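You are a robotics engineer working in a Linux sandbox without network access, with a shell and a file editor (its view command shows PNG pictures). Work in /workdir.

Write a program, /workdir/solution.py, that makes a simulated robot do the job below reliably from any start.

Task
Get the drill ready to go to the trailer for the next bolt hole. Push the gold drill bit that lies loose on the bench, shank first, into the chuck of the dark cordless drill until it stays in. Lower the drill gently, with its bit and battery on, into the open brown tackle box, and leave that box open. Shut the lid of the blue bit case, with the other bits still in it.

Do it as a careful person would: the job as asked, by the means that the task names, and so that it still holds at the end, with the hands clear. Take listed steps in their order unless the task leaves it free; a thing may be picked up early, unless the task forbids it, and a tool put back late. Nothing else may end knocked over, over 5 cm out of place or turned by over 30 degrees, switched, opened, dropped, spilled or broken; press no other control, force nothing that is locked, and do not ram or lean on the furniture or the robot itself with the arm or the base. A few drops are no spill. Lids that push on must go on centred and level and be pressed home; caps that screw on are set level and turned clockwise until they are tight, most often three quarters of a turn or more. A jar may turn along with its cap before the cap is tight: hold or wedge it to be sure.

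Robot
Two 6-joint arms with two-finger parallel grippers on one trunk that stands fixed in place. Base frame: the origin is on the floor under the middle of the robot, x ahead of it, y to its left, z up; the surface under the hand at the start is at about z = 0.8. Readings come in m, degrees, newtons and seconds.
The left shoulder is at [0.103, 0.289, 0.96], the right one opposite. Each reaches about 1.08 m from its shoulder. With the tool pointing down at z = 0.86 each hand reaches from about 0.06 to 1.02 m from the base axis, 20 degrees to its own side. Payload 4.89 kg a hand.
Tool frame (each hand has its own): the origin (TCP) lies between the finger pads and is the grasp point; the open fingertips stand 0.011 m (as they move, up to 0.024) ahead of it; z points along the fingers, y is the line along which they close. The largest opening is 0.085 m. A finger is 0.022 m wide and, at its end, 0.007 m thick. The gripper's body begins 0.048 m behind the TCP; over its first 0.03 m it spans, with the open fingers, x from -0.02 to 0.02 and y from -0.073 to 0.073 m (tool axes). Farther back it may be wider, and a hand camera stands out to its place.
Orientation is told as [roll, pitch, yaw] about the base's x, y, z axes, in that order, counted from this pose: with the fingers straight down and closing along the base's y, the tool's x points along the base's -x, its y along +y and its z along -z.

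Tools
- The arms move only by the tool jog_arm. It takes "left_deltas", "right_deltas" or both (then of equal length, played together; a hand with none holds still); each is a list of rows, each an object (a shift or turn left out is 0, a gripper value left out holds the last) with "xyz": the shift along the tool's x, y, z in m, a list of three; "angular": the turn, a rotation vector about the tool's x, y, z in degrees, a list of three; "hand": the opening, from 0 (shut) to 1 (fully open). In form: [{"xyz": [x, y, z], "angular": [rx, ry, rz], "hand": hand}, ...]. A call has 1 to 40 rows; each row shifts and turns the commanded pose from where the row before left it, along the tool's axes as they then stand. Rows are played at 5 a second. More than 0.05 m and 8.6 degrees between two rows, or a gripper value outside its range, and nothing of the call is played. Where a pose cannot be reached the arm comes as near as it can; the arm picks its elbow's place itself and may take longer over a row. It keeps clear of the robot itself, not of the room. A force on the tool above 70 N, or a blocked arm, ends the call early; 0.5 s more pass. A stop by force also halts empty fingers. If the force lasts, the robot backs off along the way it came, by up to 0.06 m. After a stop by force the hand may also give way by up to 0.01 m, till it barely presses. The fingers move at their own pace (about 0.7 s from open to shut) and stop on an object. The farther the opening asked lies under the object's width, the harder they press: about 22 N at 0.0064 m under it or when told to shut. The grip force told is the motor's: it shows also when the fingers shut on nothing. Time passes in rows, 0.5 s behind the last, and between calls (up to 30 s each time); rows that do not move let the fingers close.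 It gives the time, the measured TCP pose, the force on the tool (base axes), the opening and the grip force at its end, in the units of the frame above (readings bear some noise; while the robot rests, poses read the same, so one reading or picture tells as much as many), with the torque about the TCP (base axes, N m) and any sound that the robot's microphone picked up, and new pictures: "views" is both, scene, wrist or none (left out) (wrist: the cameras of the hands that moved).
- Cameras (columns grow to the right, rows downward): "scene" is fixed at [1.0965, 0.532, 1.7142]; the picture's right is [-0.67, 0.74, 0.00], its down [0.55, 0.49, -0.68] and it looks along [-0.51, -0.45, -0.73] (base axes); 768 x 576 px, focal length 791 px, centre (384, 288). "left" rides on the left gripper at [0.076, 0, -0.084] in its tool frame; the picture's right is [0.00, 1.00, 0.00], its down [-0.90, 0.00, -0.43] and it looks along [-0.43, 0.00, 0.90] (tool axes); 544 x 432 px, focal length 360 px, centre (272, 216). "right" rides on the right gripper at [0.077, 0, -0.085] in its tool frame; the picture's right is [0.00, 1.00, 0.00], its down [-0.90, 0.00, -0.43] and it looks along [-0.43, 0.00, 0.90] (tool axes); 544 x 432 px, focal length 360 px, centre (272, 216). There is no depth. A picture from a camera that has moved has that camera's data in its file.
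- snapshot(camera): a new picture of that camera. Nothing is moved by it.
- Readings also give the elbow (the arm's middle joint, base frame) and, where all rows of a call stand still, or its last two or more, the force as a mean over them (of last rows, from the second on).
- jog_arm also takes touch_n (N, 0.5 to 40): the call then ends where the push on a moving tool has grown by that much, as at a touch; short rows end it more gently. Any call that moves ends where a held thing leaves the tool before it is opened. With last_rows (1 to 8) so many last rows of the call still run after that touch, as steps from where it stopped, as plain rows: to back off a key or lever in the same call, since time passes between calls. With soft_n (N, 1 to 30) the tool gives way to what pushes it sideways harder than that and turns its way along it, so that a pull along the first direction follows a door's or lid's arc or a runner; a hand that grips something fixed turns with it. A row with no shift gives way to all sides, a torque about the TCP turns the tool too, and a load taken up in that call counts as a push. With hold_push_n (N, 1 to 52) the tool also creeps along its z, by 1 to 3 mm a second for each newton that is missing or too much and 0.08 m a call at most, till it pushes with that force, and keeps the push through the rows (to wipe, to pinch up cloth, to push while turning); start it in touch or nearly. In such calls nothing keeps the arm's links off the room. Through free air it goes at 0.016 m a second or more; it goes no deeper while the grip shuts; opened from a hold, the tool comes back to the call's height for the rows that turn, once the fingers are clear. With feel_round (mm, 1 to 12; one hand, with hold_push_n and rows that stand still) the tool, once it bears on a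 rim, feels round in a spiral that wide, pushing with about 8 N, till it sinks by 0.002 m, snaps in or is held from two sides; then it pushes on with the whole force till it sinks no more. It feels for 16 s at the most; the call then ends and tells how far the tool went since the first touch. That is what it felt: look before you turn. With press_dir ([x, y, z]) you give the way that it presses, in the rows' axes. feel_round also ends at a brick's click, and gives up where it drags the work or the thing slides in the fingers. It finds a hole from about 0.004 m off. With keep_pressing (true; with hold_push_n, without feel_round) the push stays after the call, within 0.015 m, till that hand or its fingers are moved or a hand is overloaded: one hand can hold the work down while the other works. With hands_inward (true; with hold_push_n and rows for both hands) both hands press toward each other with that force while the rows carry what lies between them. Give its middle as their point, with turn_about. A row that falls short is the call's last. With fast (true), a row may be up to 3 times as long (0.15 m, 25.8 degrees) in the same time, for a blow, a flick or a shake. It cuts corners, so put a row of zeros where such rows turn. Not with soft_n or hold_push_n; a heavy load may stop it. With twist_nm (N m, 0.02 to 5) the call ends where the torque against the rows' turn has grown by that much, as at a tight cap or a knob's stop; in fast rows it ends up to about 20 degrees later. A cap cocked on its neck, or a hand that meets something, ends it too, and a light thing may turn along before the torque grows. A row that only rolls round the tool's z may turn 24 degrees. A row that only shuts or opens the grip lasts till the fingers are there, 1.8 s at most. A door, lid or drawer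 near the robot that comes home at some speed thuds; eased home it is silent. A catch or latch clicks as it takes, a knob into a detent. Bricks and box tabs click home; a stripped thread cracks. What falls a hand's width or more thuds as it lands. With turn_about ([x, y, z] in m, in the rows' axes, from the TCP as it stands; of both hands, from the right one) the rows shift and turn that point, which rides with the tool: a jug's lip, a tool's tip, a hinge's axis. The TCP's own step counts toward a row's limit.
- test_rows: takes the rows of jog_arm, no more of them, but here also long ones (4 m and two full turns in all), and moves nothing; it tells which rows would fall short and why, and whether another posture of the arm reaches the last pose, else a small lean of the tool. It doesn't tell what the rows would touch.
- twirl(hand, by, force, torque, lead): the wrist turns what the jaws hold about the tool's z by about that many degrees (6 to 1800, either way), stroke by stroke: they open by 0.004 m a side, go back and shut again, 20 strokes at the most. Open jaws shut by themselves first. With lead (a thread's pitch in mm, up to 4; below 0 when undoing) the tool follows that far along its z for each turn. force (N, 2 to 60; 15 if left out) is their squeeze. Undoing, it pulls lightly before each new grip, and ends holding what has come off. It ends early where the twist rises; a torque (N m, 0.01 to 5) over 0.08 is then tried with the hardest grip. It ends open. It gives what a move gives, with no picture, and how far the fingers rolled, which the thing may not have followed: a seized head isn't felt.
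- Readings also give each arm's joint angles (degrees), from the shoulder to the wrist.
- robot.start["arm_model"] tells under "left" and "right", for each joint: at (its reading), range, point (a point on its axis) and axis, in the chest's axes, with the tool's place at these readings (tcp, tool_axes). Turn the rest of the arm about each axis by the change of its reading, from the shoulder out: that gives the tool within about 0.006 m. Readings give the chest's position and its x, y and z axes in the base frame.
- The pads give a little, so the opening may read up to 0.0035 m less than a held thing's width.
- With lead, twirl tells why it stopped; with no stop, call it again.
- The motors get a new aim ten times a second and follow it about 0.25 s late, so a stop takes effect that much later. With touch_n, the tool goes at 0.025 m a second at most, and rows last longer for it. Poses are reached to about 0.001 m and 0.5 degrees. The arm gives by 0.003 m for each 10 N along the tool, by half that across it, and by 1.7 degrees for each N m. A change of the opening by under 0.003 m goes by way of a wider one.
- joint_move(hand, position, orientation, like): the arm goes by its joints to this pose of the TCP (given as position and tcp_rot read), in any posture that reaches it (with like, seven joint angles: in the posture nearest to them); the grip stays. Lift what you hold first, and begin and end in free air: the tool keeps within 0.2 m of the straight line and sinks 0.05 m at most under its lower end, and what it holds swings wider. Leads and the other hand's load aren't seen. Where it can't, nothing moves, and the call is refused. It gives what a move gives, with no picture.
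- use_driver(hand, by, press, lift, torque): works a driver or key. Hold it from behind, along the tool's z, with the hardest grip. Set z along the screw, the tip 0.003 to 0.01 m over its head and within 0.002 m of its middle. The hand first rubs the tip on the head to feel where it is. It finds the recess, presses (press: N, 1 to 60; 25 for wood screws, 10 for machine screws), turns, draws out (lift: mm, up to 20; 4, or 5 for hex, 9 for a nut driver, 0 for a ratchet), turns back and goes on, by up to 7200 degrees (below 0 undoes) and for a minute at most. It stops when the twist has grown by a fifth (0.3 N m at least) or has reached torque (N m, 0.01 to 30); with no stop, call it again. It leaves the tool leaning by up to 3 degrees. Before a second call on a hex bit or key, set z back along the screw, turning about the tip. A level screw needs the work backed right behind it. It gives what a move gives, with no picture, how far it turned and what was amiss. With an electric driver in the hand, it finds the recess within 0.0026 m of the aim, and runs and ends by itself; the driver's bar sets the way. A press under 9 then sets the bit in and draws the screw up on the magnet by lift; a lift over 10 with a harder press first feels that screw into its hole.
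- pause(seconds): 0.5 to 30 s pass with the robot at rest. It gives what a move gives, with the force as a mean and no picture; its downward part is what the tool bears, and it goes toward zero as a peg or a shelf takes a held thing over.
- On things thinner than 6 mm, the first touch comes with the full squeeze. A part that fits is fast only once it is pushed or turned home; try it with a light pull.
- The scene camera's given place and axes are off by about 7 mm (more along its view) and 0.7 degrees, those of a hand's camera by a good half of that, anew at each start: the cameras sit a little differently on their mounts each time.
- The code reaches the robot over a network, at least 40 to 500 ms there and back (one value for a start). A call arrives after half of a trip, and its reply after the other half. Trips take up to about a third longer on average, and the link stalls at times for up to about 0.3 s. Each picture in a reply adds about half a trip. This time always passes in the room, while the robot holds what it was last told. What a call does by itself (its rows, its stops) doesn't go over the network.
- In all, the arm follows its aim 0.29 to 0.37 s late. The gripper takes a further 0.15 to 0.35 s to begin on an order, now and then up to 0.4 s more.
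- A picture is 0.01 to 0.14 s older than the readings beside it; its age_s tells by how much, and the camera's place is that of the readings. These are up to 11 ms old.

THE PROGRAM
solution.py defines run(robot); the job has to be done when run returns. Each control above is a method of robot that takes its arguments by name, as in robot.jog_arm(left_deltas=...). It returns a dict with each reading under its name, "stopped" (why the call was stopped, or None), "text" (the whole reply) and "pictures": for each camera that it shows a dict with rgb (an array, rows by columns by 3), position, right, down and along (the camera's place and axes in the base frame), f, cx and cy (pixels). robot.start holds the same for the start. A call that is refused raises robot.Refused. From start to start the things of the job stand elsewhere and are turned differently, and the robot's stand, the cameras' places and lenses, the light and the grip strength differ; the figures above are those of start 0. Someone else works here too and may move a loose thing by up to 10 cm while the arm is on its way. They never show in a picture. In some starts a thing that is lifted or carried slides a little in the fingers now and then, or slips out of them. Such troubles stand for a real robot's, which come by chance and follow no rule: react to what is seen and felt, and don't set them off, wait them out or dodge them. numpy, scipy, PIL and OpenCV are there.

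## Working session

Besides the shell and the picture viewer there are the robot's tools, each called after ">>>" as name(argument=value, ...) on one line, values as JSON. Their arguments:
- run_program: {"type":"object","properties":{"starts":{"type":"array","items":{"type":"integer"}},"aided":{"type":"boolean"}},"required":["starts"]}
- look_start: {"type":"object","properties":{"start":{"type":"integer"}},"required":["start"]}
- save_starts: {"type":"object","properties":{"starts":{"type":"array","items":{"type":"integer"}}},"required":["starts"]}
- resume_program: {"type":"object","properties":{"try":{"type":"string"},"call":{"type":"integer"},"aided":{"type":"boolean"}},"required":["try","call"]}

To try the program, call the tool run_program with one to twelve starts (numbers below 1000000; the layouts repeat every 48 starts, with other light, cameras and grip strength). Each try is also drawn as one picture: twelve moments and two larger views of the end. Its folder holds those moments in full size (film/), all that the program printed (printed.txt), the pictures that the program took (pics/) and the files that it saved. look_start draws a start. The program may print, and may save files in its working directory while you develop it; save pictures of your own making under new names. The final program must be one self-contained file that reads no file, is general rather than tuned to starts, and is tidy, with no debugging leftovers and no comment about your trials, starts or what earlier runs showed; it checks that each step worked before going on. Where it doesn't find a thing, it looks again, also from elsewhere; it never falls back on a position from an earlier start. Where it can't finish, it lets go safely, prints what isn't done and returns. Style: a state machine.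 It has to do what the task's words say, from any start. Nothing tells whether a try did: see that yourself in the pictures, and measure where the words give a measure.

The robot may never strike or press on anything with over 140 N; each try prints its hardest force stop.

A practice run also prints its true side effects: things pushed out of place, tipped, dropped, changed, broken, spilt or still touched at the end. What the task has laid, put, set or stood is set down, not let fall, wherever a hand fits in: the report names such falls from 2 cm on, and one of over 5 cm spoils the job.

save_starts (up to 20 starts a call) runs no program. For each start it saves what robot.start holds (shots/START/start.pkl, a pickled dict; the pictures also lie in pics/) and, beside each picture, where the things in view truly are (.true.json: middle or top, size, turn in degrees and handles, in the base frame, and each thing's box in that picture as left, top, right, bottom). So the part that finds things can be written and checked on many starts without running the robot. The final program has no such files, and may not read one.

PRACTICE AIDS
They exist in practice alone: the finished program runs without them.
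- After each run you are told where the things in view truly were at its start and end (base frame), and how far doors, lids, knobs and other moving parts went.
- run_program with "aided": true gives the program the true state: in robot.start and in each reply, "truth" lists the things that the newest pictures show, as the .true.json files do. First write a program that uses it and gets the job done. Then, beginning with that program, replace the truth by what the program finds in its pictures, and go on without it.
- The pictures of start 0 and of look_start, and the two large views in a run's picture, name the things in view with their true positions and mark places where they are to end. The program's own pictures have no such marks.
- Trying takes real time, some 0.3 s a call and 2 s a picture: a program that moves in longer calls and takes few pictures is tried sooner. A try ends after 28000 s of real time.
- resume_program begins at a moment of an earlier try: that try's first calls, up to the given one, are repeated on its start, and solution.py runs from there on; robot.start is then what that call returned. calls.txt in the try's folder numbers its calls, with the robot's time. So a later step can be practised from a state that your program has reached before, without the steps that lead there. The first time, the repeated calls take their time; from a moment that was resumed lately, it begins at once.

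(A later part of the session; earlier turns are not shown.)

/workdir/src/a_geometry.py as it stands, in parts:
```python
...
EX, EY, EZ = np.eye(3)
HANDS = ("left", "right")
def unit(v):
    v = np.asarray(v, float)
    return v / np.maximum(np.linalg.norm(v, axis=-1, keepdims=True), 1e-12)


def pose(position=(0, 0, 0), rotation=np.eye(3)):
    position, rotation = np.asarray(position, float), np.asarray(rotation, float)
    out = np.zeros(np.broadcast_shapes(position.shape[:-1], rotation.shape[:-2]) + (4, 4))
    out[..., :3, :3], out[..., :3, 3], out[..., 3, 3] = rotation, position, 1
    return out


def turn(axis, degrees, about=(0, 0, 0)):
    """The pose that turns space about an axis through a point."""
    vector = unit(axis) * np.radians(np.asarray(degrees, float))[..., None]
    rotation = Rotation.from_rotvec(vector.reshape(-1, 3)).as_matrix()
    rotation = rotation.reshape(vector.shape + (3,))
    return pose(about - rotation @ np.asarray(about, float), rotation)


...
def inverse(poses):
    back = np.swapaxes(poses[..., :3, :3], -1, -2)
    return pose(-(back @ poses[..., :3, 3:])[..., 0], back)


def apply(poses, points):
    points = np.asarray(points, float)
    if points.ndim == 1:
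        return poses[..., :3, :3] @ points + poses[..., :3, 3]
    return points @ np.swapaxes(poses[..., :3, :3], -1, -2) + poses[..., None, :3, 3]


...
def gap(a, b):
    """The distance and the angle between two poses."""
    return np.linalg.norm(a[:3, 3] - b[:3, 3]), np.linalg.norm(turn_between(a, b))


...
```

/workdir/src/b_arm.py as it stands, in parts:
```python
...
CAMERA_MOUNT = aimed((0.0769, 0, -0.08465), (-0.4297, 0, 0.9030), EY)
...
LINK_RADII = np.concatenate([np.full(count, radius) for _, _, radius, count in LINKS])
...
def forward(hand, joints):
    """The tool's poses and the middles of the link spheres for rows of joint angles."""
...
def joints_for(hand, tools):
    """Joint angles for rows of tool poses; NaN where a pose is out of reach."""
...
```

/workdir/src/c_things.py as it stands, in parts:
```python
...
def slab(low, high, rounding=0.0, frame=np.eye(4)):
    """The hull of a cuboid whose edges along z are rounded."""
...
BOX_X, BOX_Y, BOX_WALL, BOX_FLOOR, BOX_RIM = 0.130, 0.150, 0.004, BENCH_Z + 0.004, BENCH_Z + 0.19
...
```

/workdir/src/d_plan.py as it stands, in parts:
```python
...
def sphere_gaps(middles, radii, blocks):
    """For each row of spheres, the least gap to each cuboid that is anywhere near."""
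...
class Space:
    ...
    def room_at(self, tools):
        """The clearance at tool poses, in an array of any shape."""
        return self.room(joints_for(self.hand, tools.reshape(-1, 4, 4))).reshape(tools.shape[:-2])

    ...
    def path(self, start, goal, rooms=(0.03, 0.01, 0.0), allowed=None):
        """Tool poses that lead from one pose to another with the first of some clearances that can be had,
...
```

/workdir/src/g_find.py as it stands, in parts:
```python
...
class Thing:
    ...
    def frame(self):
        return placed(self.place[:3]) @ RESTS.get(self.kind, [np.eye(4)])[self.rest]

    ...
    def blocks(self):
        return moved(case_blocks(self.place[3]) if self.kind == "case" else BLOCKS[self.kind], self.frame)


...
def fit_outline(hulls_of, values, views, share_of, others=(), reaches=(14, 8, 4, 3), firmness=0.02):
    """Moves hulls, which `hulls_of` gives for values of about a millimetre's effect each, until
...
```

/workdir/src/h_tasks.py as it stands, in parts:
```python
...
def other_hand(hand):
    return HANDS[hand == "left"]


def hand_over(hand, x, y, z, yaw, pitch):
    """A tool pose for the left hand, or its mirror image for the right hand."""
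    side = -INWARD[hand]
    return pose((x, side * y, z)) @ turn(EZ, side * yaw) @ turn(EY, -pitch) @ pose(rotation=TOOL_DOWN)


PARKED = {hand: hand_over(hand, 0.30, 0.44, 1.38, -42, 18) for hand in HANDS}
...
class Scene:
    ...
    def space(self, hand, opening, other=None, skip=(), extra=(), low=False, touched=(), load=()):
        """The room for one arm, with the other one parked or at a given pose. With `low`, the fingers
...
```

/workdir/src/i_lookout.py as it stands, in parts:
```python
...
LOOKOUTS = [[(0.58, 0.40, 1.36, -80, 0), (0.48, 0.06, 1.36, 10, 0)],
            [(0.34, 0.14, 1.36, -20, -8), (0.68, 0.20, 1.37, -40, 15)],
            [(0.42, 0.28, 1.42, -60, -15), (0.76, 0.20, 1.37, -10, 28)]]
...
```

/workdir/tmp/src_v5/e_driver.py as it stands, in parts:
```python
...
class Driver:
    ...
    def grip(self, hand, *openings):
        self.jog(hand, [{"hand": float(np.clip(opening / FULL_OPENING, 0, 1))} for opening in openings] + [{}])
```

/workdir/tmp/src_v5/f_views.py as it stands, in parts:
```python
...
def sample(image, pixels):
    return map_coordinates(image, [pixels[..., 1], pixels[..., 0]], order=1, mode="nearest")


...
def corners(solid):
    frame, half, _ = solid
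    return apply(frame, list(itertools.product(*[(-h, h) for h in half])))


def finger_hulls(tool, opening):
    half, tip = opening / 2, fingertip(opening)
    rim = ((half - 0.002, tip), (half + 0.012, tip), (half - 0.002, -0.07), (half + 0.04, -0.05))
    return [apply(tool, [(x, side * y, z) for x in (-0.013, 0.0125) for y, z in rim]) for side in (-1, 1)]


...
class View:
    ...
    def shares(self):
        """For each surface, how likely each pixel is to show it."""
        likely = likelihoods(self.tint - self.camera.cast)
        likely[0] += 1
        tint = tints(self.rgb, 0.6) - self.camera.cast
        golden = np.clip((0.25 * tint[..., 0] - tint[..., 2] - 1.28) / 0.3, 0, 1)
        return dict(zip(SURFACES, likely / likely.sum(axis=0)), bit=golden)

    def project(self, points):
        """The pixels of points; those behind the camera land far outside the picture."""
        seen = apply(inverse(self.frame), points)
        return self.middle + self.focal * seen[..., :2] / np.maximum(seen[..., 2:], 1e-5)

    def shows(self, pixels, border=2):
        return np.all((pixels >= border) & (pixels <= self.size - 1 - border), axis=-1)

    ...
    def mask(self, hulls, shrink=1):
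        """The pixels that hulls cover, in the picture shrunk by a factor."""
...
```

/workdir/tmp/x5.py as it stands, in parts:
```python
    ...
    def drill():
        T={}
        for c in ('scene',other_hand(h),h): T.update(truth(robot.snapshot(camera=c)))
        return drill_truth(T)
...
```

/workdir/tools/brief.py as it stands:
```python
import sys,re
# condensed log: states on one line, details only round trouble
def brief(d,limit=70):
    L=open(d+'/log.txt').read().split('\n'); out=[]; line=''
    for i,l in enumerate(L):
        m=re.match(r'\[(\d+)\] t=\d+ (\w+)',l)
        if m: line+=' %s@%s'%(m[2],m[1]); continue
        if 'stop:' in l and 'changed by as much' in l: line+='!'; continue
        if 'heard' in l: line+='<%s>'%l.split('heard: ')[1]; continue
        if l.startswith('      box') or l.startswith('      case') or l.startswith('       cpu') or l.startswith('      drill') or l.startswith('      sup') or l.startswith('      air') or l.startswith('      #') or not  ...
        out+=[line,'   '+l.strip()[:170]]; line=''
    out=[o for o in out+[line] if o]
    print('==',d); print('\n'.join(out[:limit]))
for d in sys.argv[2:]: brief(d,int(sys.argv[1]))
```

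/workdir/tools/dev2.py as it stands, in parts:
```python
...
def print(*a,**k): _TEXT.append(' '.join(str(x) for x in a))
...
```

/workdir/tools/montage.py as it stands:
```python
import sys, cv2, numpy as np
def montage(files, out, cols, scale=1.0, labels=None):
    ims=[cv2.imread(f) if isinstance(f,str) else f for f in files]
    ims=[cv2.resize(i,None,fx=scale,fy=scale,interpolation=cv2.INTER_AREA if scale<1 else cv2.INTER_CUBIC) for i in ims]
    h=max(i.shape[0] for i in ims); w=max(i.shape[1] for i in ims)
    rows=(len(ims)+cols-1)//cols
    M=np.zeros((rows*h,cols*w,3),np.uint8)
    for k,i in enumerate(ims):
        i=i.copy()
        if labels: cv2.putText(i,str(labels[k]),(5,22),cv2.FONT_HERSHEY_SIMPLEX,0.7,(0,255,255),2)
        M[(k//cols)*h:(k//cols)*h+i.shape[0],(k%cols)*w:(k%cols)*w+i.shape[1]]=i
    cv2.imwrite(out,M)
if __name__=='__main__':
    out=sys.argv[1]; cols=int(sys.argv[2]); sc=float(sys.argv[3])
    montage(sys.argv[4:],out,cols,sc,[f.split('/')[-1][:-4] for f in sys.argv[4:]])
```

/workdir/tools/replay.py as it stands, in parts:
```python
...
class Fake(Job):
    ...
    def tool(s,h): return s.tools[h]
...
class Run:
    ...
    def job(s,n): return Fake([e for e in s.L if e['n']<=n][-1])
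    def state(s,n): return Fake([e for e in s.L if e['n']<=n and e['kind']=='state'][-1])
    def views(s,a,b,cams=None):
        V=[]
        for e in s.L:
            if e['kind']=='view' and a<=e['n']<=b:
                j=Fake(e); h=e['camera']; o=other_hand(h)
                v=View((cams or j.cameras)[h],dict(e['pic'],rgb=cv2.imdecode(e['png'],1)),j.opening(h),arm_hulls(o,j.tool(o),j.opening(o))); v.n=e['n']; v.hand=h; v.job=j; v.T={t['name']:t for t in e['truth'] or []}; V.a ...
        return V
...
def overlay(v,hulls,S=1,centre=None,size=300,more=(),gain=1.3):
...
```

```bash
cd /workdir; python tools/brief.py 30 runs/040_start96273; cat > tmp/q12.py <<'E'
exec(open('/workdir/tools/replay.py').read())
R=Run('040_start96273')
last=None
for e in R.L:
    if e['kind']=='view':
        T={t['name']:t for t in e['truth'] or []}
        now=(T.get('tackle box lid',{}).get('now'),T.get('drill chuck',{}).get('now'))
        if now[0] is not None and now!=last: print(e['n'],now,end='; '); last=now
E
python tmp/q12.py; grep -v "#" runs/040_start96273/log.txt | cut -c1-200 | sed -n '1,200p' | grep -A1 -E "take_drill|carry|set_drill" | head -60
```

```text
== runs/040_start96273
 get_ready@0 survey@4 decide@32 take_drill@33 carry_drill@52 set_drill_down@58! survey@67 decide@96 take_drill@98 carry_drill@119 set_drill_down@126! survey@136 decide@163 pick_bit@165 present_bit@186 insert_bit@194! press_bit@231<snap> try_bit@234 survey@242 decide@269 take_drill@271 carry_drill@290 set_drill_down@299! survey@319 decide@362 shut_case@362<thud>! survey@381 decide@425
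   The job is done.
   calls 427 setbacks 0 t 1024
18 (98.0, -2.0); 82 (98.0, -2.1); 149 (96.6, 12.0); 255 (96.6, 12.2); 332 (97.0, 12.2); [33] t=86 take_drill
      box [-1.57 -1.58] -0.0 | case [-3.84 -0.8 ] lid 112.2/112.0 | drill1 [0.7 3.1 1. ] [ 0.5 -0.1 -0.5] | bit [-0.56 -2.14 -0.5 ] | sup 0.58 0.68 0.94 0.51 1.00 cpu 1
[52] t=127 carry_drill
      box [-1.57 -1.58] -0.0 | case [-3.84 -0.8 ] lid 112.2/112.0 | drill1 [ 1.3  5.4 -2.9] [-1.1 -0.  -1. ] | bit [-0.56 -2.14 -0.5 ] | sup 0.58 0.68 0.94 0.51 1.00 cpu 1
[58] t=140 set_drill_down
   [60] stop: stopped in row 12 (left hand): the force on the tool changed by as much as was asked; the commanded pose now l
--
[98] t=236 take_drill
      box [-1.55 -1.12] 0.0 | case [-3.86 -0.56] lid 112.2/112.0 | drill3 [ 4.   2.8 -5.6] [-1.6  2.4 -0.4] | bit [-0.68 -1.8  -0.5 ] | sup 0.58 0.68 0.94 0.63 1.00 cpu 4
[119] t=298 carry_drill
      box [-1.55 -1.12] 0.0 | case [-3.86 -0.56] lid 112.2/112.0 | drill3 [ 4.2  3.1 -5.1] [-1.4  2.4 -0.2] | bit [-0.68 -1.8  -0.5 ] | sup 0.58 0.68 0.94 0.63 1.00 cpu 1
[126] t=315 set_drill_down
   [128] stop: stopped in row 15 (left hand): the force on the tool changed by as much as was asked; the commanded pose now l
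--
[271] t=638 take_drill
      box [-0.34 -1.09] -0.6 | case [-3.6  -0.32] lid 112.2/112.0 | drill0 [-0.2  1.  -0. ] [0.7 0.5 0.5] | sup 0.58 0.68 0.94 0.81 cpu 2
[290] t=682 carry_drill
      box [-0.34 -1.09] -0.6 | case [-3.6  -0.32] lid 112.2/112.0 | drill0 [-0.1  1.9 -0.1] [-0.   0.4  0.3] | sup 0.58 0.68 0.94 0.81 cpu 1
[299] t=705 set_drill_down
   [304] stop: stopped in row 16 (right hand): the force on the tool changed by as much as was asked; the commanded pose now 
```

View /workdir/runs/040_start96273/film.png

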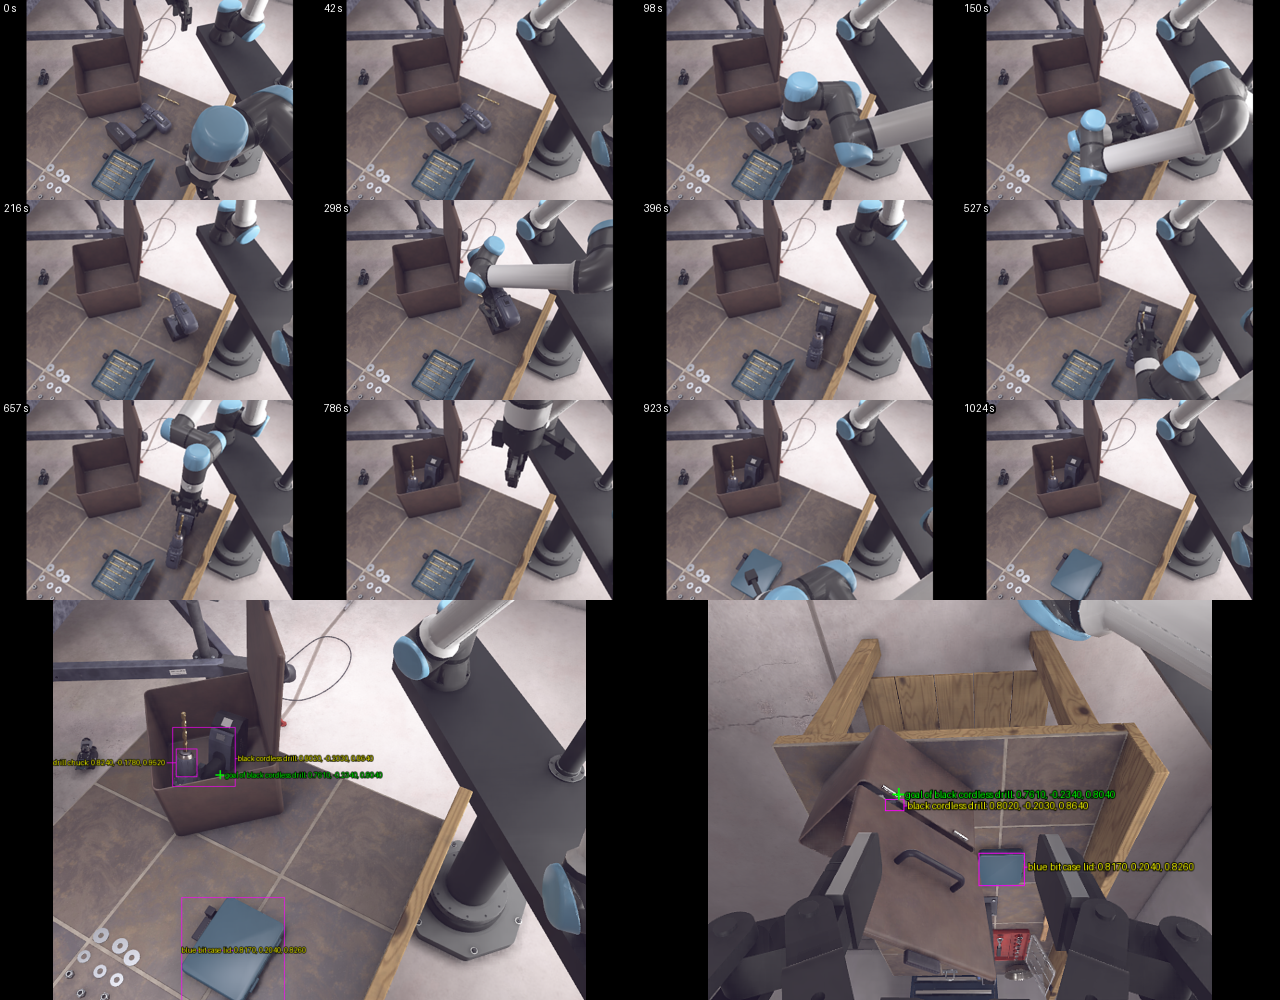

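```bash
cd /workdir; sed -n '/\[67\]/,/\[163\]/p' runs/040_start96273/log.txt | cut -c1-200; cat > tmp/q13.py <<'E'
exec(open('/workdir/tools/replay.py').read())
R=Run('040_start96273'); S={(e['n'],e['name']):e for e in R.L if e['kind']=='state'}
def lidgap(j,h,P,sp):
    J=joints_for(h,P); t,L=forward(h,J); C=apply(t,sp.spheres[:,:3]); B=j.scene.box.blocks[4:]
    a=sphere_gaps(L,LINK_RADII,B).min(1); b=sphere_gaps(C,sp.spheres[:,3],B).min(1)
    k=a.argmin(); which=sphere_gaps(L[k][:,None],LINK_RADII[:,None],B).min(1).argmin()
    return 'links %.3f@%d/%d (sphere %d) hand %.3f@%d room %.3f'%(a.min(),k,len(a),which,b.min(),b.argmin(),sp.room_at(P).min())
j=Fake(S[98,'take_drill']); h=j.take.hand; j.openings[h]=j.take.grip.opening; sp=j.space(h)
print(h,'approach',lidgap(j,h,sp.path(j.tool(h),j.take.empty[-1]),sp)); print('enter',lidgap(j,h,j.take.empty,sp))
j=Fake(S[119,'carry_drill']); sp=j.space(h); print('lift',lidgap(j,h,j.take.loaded,sp)); P=sp.path(j.tool(h),j.leave.loaded[-1]); print('carry',lidgap(j,h,P,sp)); print('down',lidgap(j,h,j.leave.loaded,sp))
print(joints_for(h,j.take.empty[[0,-1]]),joints_for(h,P[::20]))
j=Fake(S[136,'survey']); sp=j.space(h); print('out',lidgap(j,h,j.leave.empty,sp)); print('park',lidgap(j,h,sp.path(j.tool(h),PARKED[h]),sp))
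for hh in HANDS:
  j.tools={k:PARKED[k] for k in HANDS}; sp=j.space(hh); a=PARKED[hh]
  for b in [hand_over(hh,*p) for p in LOOKOUTS[0]]+[PARKED[hh]]: print(hh,lidgap(j,hh,sp.path(a,b),sp)); a=b
V=R.views(98,135); montage([overlay(v,v.job.scene.drill.hulls) for v in V]+[cv2.imread(f) for f in sorted(glob.glob('/workdir/runs/040_start96273/pics/*scene.png'))[3:5]],'/workdir/tmp/q13.png',3,0.8)
print([(v.n,v.hand) for v in V],sorted(glob.glob('/workdir/runs/040_start96273/pics/*scene.png')))
E
python tmp/q13.py
```

```text
[67] t=167 survey
      box [-1.55 -1.12] 0.0 | case [-3.86 -0.56] lid 112.2/112.0 | drill3 [-0.8  0.   0.6] [ 0.   0.1 -0. ] | bit [-0.68 -1.8  -0.5 ] | sup 0.58 0.68 0.94 0.90 1.00 cpu 8
[96] t=228 decide
      box [-1.55 -1.12] 0.0 | case [-3.86 -0.56] lid 112.2/112.0 | drill3 [-0.8  0.   0.6] [ 0.   0.1 -0. ] | bit [-0.68 -1.8  -0.5 ] | sup 0.58 0.68 0.94 0.90 1.00 cpu 11
[98] t=236 take_drill
      box [-1.55 -1.12] 0.0 | case [-3.86 -0.56] lid 112.2/112.0 | drill3 [ 4.   2.8 -5.6] [-1.6  2.4 -0.4] | bit [-0.68 -1.8  -0.5 ] | sup 0.58 0.68 0.94 0.63 1.00 cpu 4
[119] t=298 carry_drill
      box [-1.55 -1.12] 0.0 | case [-3.86 -0.56] lid 112.2/112.0 | drill3 [ 4.2  3.1 -5.1] [-1.4  2.4 -0.2] | bit [-0.68 -1.8  -0.5 ] | sup 0.58 0.68 0.94 0.63 1.00 cpu 1
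[126] t=315 set_drill_down
   [128] stop: stopped in row 15 (left hand): the force on the tool changed by as much as was asked; the commanded pose now l
      box [-1.55 -1.12] 0.0 | case [-3.86 -0.56] lid 112.2/112.0 | drill0 [-2.3  1.2 -0.4] [0.2 0.4 0.6] | bit [-0.68 -1.8  -0.5 ] | sup 0.58 0.68 0.94 0.00 1.00 cpu 0
[136] t=346 survey
      box [-0.04 -1.28] -0.5 | case [-3.67 -0.43] lid 112.2/112.0 | drill0 [-0.4  0.9 -0.3] [0.2 0.2 0.1] | bit [-0.44 -2.17 -0.5 ] | sup 0.58 0.70 0.94 0.81 0.99 cpu 6
[163] t=402 decide
left approach links 0.025@133/135 (sphere 27) hand 0.091@133 room 0.017
enter links 0.019@7/14 (sphere 26) hand 0.069@3 room -0.000
lift links 0.036@6/7 (sphere 36) hand 0.066@6 room -0.004
carry links 0.027@3/89 (sphere 36) hand 0.068@0 room 0.010
down links 1.000@0/7 (sphere 0) hand 0.173@6 room -0.003
[[-37.23  49.64  67.9   48.52  44.36 164.67]
 [-48.22  53.75  56.1   50.59  46.28 159.88]] [[-36.51  42.77  68.14  47.41  46.01 160.22]
 [-34.2   32.75  75.36  58.71  56.65 150.29]
 [-36.7   18.55  61.78  53.29  75.97 128.16]
 [-30.78  14.34  78.29  80.3   82.76 104.99]
 [-22.61  14.01 102.86 114.64  85.    82.38]]
out links 1.000@0/14 (sphere 0) hand 0.149@13 room -0.000
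park links 1.000@0/88 (sphere 0) hand 0.153@0 room 0.040
left links 1.000@0/51 (sphere 0) hand 1.000@0 room 0.046
left links 1.000@0/40 (sphere 0) hand 0.155@39 room 0.039
left links 1.000@0/91 (sphere 0) hand 0.160@0 room 0.040
right links 0.191@50/51 (sphere 40) hand 0.070@50 room 0.046
right links 0.190@1/40 (sphere 40) hand 0.063@12 room 0.039
right links 0.219@0/91 (sphere 40) hand 0.120@5 room 0.040
[(106, 'left'), (108, 'right'), (125, 'right')] ['/workdir/runs/040_start96273/pics/000_scene.png', '/workdir/runs/040_start96273/pics/068_scene.png', '/workdir/runs/040_start96273/pics/075_scene.png', '/workdir/runs/040_start96273/pics/148_scene.png', '/workdir/runs/040_start96273/pics/156_scene.png', '/workdir/runs/040_start96273/pics/222_scene.png', '/workdir/runs/040_start96273/pics/230_scene.png', '/workdir/runs/040_start96273/pics/269_scene.png', '/workdir/runs/040_start96273/pics/272_scene.png', '/workdir/runs/040_start96273/pics/331_scene.png', '/workdir/runs/040_start96273/pics/340_scene.png']
```

```bash
cd /workdir; cat > tmp/q14.py <<'E'
exec(open('/workdir/tools/replay.py').read())
import json
R=Run('040_start96273'); S={(e['n'],e['name']):e for e in R.L if e['kind']=='state'}
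fs=sorted(glob.glob('/workdir/runs/040_start96273/pics/*')); print([f.split('/')[-1] for f in fs if f.endswith('png')][18:34])
V=R.views(98,135); j=Fake(S[119,'carry_drill'])
ims=[overlay(v,j.scene.drill.hulls,more=[corners(b) for b in j.scene.box.blocks[4:]]) for v in V[:2]]
v=V[1]; t,L=forward('left',joints_for('left',v.job.tool('left')[None]))
im=overlay(v,[],S=2)
for c,r in zip(L[0],LINK_RADII):
    p=v.project(c)*2; d=apply(inverse(v.frame),c)[2]
    if d>0.05 and abs(p).max()<3000: cv2.circle(im,tuple(int(x) for x in p),int(2*360*r/d),(0,255,0),1)
cv2.imwrite('/workdir/tmp/q13.png',np.hstack([np.vstack(ims),im]))
E
python tmp/q14.py
```

```text
['113_right.png', '118_right.png', '133_left.png', '135_right.png', '148_scene.png', '155_right.png', '156_scene.png', '173_left.png', '177_left.png', '181_left.png', '186_right.png', '190_right.png', '194_right.png', '207_left.png', '209_right.png', '214_left.png']
```

View /workdir/tmp/q13.png

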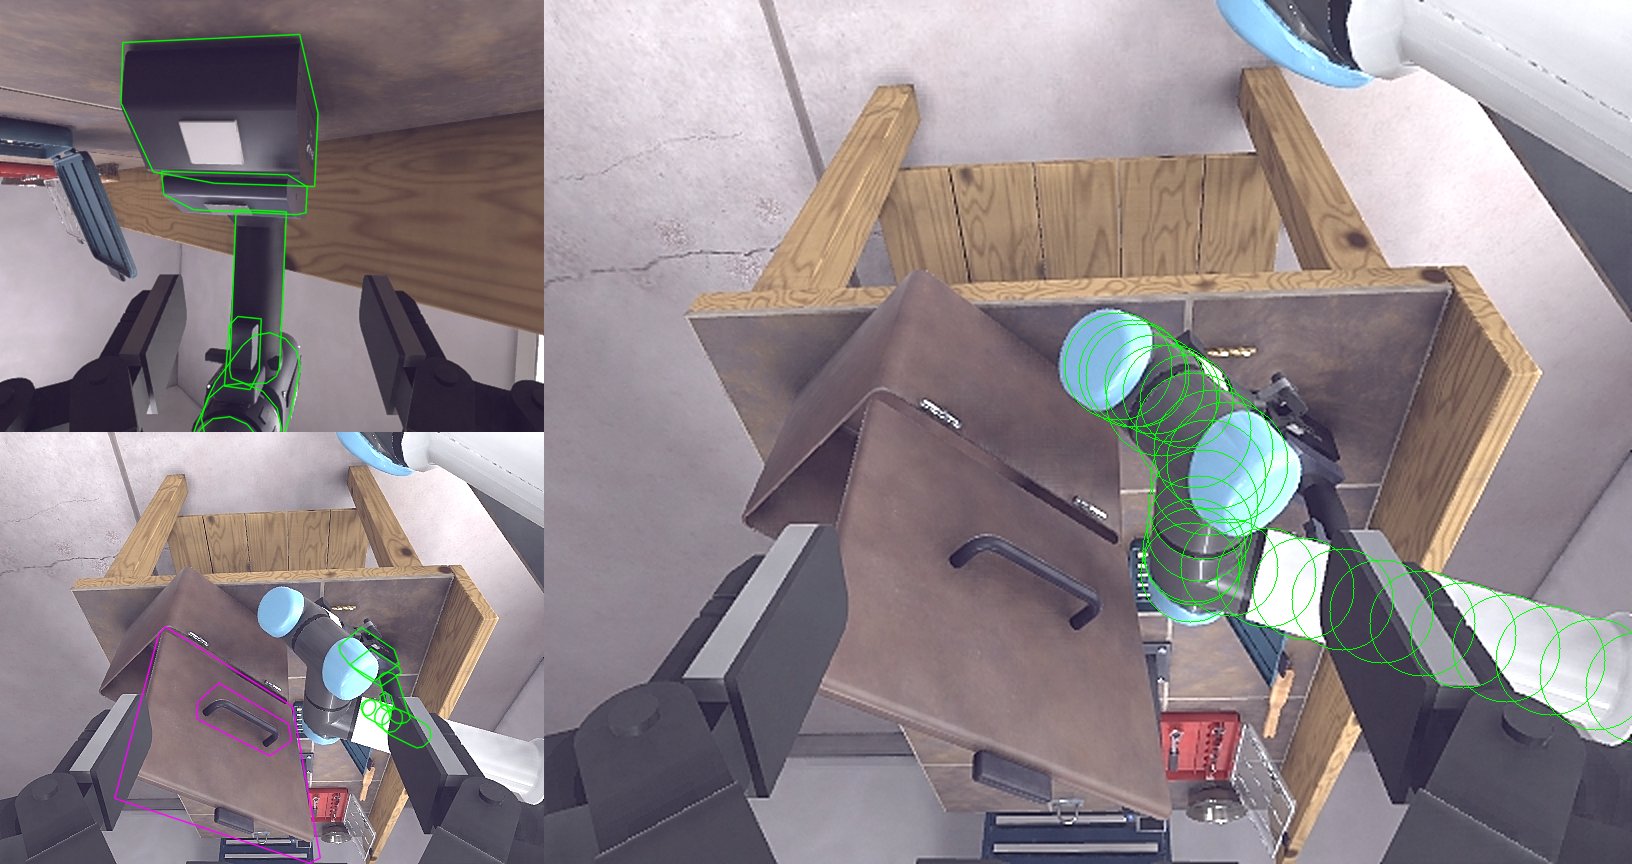

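```bash
cd /workdir; cat > tmp/q15.py <<'E'
exec(open('/workdir/tools/replay.py').read())
import os
ims=[]; out=[]
for d in sorted(os.listdir('/workdir/runs')):
    if d[:3]!='040': continue
    R=Run(d)
    for e in R.L:
        if e['kind']!='view': continue
        h=e['camera']; o=other_hand(h)
        if gap(e['tools'][o],PARKED[o])[0]<0.2: continue
        v=R.views(e['n'],e['n'])[0]
        t,L=forward(o,joints_for(o,e['tools'][o][None])); L=L[0]
        dist=np.linalg.norm(L[[26,32,36]]-v.frame[:3,3],axis=1)
        if v.shows(v.project(L[[26,32,36]]),50).all() and not sample(v.mask(finger_hulls(v.tool,0.085)),v.project(L[[26,32,36]])).any() and dist.max()<0.6:
            S=2.4; im=overlay(v,[],S=S,gain=1.0); m=np.zeros(im.shape[:2],np.uint8)
            u=unit(np.random.default_rng(0).normal(size=(400,3)))
            for c,r in zip(L[12:],LINK_RADII[12:]):
                p=(v.project(c+r*u)+0.5)*S-0.5
                if abs(p).max()<5000: cv2.fillConvexPoly(m,cv2.convexHull(np.round(p).astype(np.int32)),1)
            cv2.drawContours(im,cv2.findContours(m,cv2.RETR_LIST,cv2.CHAIN_APPROX_NONE)[0],-1,(0,0,255),1)
            c=v.project(L[[26,32,36]]).mean(0)*S; im=cv2.getRectSubPix(im,(480,480),(float(c[0]),float(c[1])))
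            cv2.putText(im,'%.1f mm/px'%(dist.mean()/360/S*1000),(5,20),0,0.7,(0,255,255),2); ims.append((dist.mean(),im))
ims.sort(key=lambda p:p[0]); print(len(ims)); montage([i for _,i in ims[:12:2]],'/workdir/tmp/q15.png',3)
E
python tmp/q15.py
```

```text
0Traceback (most recent call last):
  File "/workdir/tmp/q15.py", line 23, in <module>
    ims.sort(key=lambda p:p[0]); print(len(ims)); montage([i for _,i in ims[:12:2]],'/workdir/tmp/q15.png',3)
                                                  ~~~~~~~^^^^^^^^^^^^^^^^^^^^^^^^^^^^^^^^^^^^^^^^^^^^^^^^^^^^
  File "/workdir/tools/montage.py", line 5, in montage
    h=max(i.shape[0] for i in ims); w=max(i.shape[1] for i in ims)
ValueError: max() iterable argument is empty
```

View /workdir/tmp/q15.png

```text
The path /workdir/tmp/q15.png does not exist. Please provide a valid path.
```

```bash
cd /workdir; sed -i "s/if d\[:3\]!='040'/if d[:3] not in('040','039')/; s/,50).all() and not sample(v.mask(finger_hulls(v.tool,0.085)),v.project(L\[\[26,32,36\]\])).any() and dist.max()<0.6/,30).all() and (v.project(L[[26,32,36]])[:,1]<290).all() and dist.max()<0.8/" tmp/q15.py; python tmp/q15.py
```

```text
1
```

```bash
cd /workdir; cat > tmp/q15.py <<'E'
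exec(open('/workdir/tools/replay.py').read())
import os
cands={26:[],32:[],36:[]}
for d in sorted(os.listdir('/workdir/runs')):
    if d[:3] not in('040','039','037'): continue
    R=Run(d)
    for e in R.L:
        if e['kind']!='view': continue
        h=e['camera']; o=other_hand(h)
        if gap(e['tools'][o],PARKED[o])[0]<0.2: continue
        L=forward(o,joints_for(o,e['tools'][o][None]))[1][0]; F=e['tools'][h]@CAMERA_MOUNT
        for k in cands:
            q=apply(inverse(F),L[k]); px=q[:2]/q[2]*360; side=abs(unit(L[k+1]-L[k])@unit(L[k]-F[:3,3]))
            if q[2]>0 and abs(px[0])<230 and -180<px[1]<40 and side<0.3: cands[k].append((q[2],d,e['n']))
ims=[]
for k,c in cands.items():
    print(k,len(c))
    for dist,d,n in sorted(c)[:6:2]:
        v=Run(d).views(n,n)[0]; o=other_hand(v.hand); L=forward(o,joints_for(o,v.job.tool(o)[None]))[1][0]
        S=dist/360/0.0005; im=overlay(v,[],S=S,gain=1.0); m=np.zeros(im.shape[:2],np.uint8)
        u=unit(np.random.default_rng(0).normal(size=(600,3)))
        for c,r in zip(L[12:],LINK_RADII[12:]):
            p=(v.project(c+r*u)+0.5)*S-0.5
            if abs(p).max()<5000: cv2.fillConvexPoly(m,cv2.convexHull(np.round(p).astype(np.int32)),1)
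        cv2.drawContours(im,cv2.findContours(m,cv2.RETR_LIST,cv2.CHAIN_APPROX_NONE)[0],-1,(0,0,255),1)
        c=v.project(L[k])*S; im=cv2.getRectSubPix(im,(340,340),(float(c[0]),float(c[1]))); cv2.putText(im,'%d'%k,(5,20),0,0.7,(0,255,255),2); ims.append(im)
montage(ims,'/workdir/tmp/q15.png',3)
E
python tmp/q15.py
```

```text
26 0
32 0
36 0Traceback (most recent call last):
  File "/workdir/tmp/q15.py", line 27, in <module>
    montage(ims,'/workdir/tmp/q15.png',3)
    ~~~~~~~^^^^^^^^^^^^^^^^^^^^^^^^^^^^^^
  File "/workdir/tools/montage.py", line 5, in montage
    h=max(i.shape[0] for i in ims); w=max(i.shape[1] for i in ims)
ValueError: max() iterable argument is empty
```

View /workdir/tmp/q15.png

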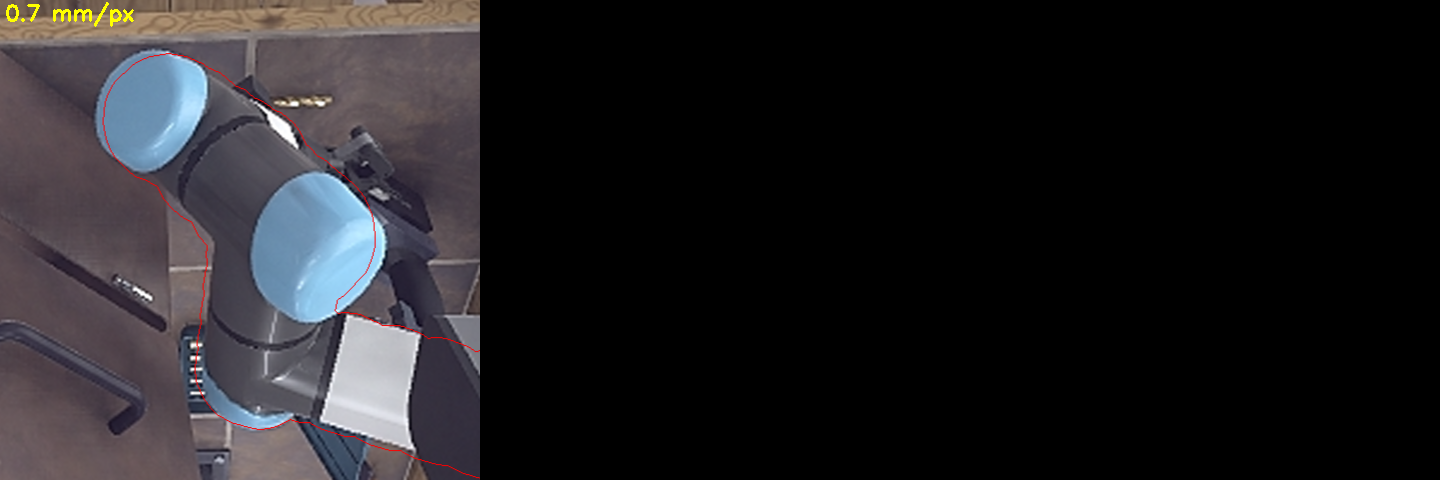

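```bash
cd /workdir; cat > tmp/q16.py <<'E'
exec(open('/workdir/tools/replay.py').read())
R=Run('040_start96273'); V=[v for v in R.views(0,340) if v.hand=='right' and gap(v.job.tool('right'),PARKED['right'])[0]<0.01]
j=R.state(96); B=j.scene.box
for v in V:
    f=lambda x:[apply(B.frame@pose((0.127,0,BOX_RIM+0.015))@turn(EY,98+0.2*x[0]),slab((-0.260, -0.147, -0.012), (0.0, 0.147, -0.002), 0.008))]
    x,s=fit_outline(f,[0.],[v],lambda v:v.shares['box'],reaches=(14,8,4,3)); print(v.n,'%.2f'%(98+0.2*x[0]),'%.2f'%s)
E
python tmp/q16.py; sed -n '98,128p' runs/040_start96273/calls.txt | tr '\n' ';'
```

```text
22 102.95 0.43
42 99.67 0.66
57 99.69 0.59
86 99.71 0.63
108 99.54 0.67
125 98.46 0.63
153 98.50 0.59
174 98.67 0.67
193 98.54 0.63
259 98.40 0.61
336 99.09 0.73
98 236.5 s jog_arm;99 248.9 s jog_arm;100 254.8 s jog_arm;101 257.8 s jog_arm;102 260.6 s jog_arm;103 263.8 s jog_arm;104 267.2 s jog_arm;105 268.6 s pause;106 268.9 s snapshot;107 270.5 s pause;108 270.9 s snapshot;109 275.5 s jog_arm;110 279.1 s jog_arm;111 282.9 s jog_arm;112 284.4 s jog_arm;113 285.8 s jog_arm;114 287.2 s jog_arm;115 289.8 s jog_arm;116 292.4 s jog_arm;117 295.8 s jog_arm;118 297.5 s pause;119 297.9 s snapshot;120 302.3 s jog_arm;121 306.2 s jog_arm;122 310.1 s jog_arm;123 313.9 s jog_arm;124 315.3 s pause;125 315.7 s snapshot;126 316.4 s snapshot;127 320.1 s jog_arm;128 324.0 s jog_arm;
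```

```bash
cd /workdir && ls && wc -l src/*.py && cat tools/mk.sh
```

```text
pics
runs
shots
solution.py
src
start0
tmp
tools
   133 src/a_geometry.py
    95 src/b_arm.py
   112 src/c_things.py
   154 src/d_plan.py
   100 src/e_driver.py
   234 src/f_views.py
   313 src/g_find.py
   310 src/h_tasks.py
   273 src/i_lookout.py
   373 src/j_job.py
  2097 total
#!/bin/bash
# "mk.sh dev" builds the program with the logging harness, "mk.sh" the plain one
cd /workdir
python - "$1" <<'PY'
import glob,sys,re,ast
src='\n\n'.join(open(f).read().rstrip('\n')+'\n' for f in sorted(glob.glob('src/[a-z]_*.py')))
if sys.argv[1]=='dev':
    job=src[src.index('class Job('):]
    names=[n for n in re.findall(r'    def (\w+)\(self\):',job) if re.search(r'self\.%s\b(?!\()'%n,job)]
    src+='\nSTATES=%r\n'%names+open('tools/dev2.py').read()
ast.parse(src); open('solution.py','w').write(src)
PY
```

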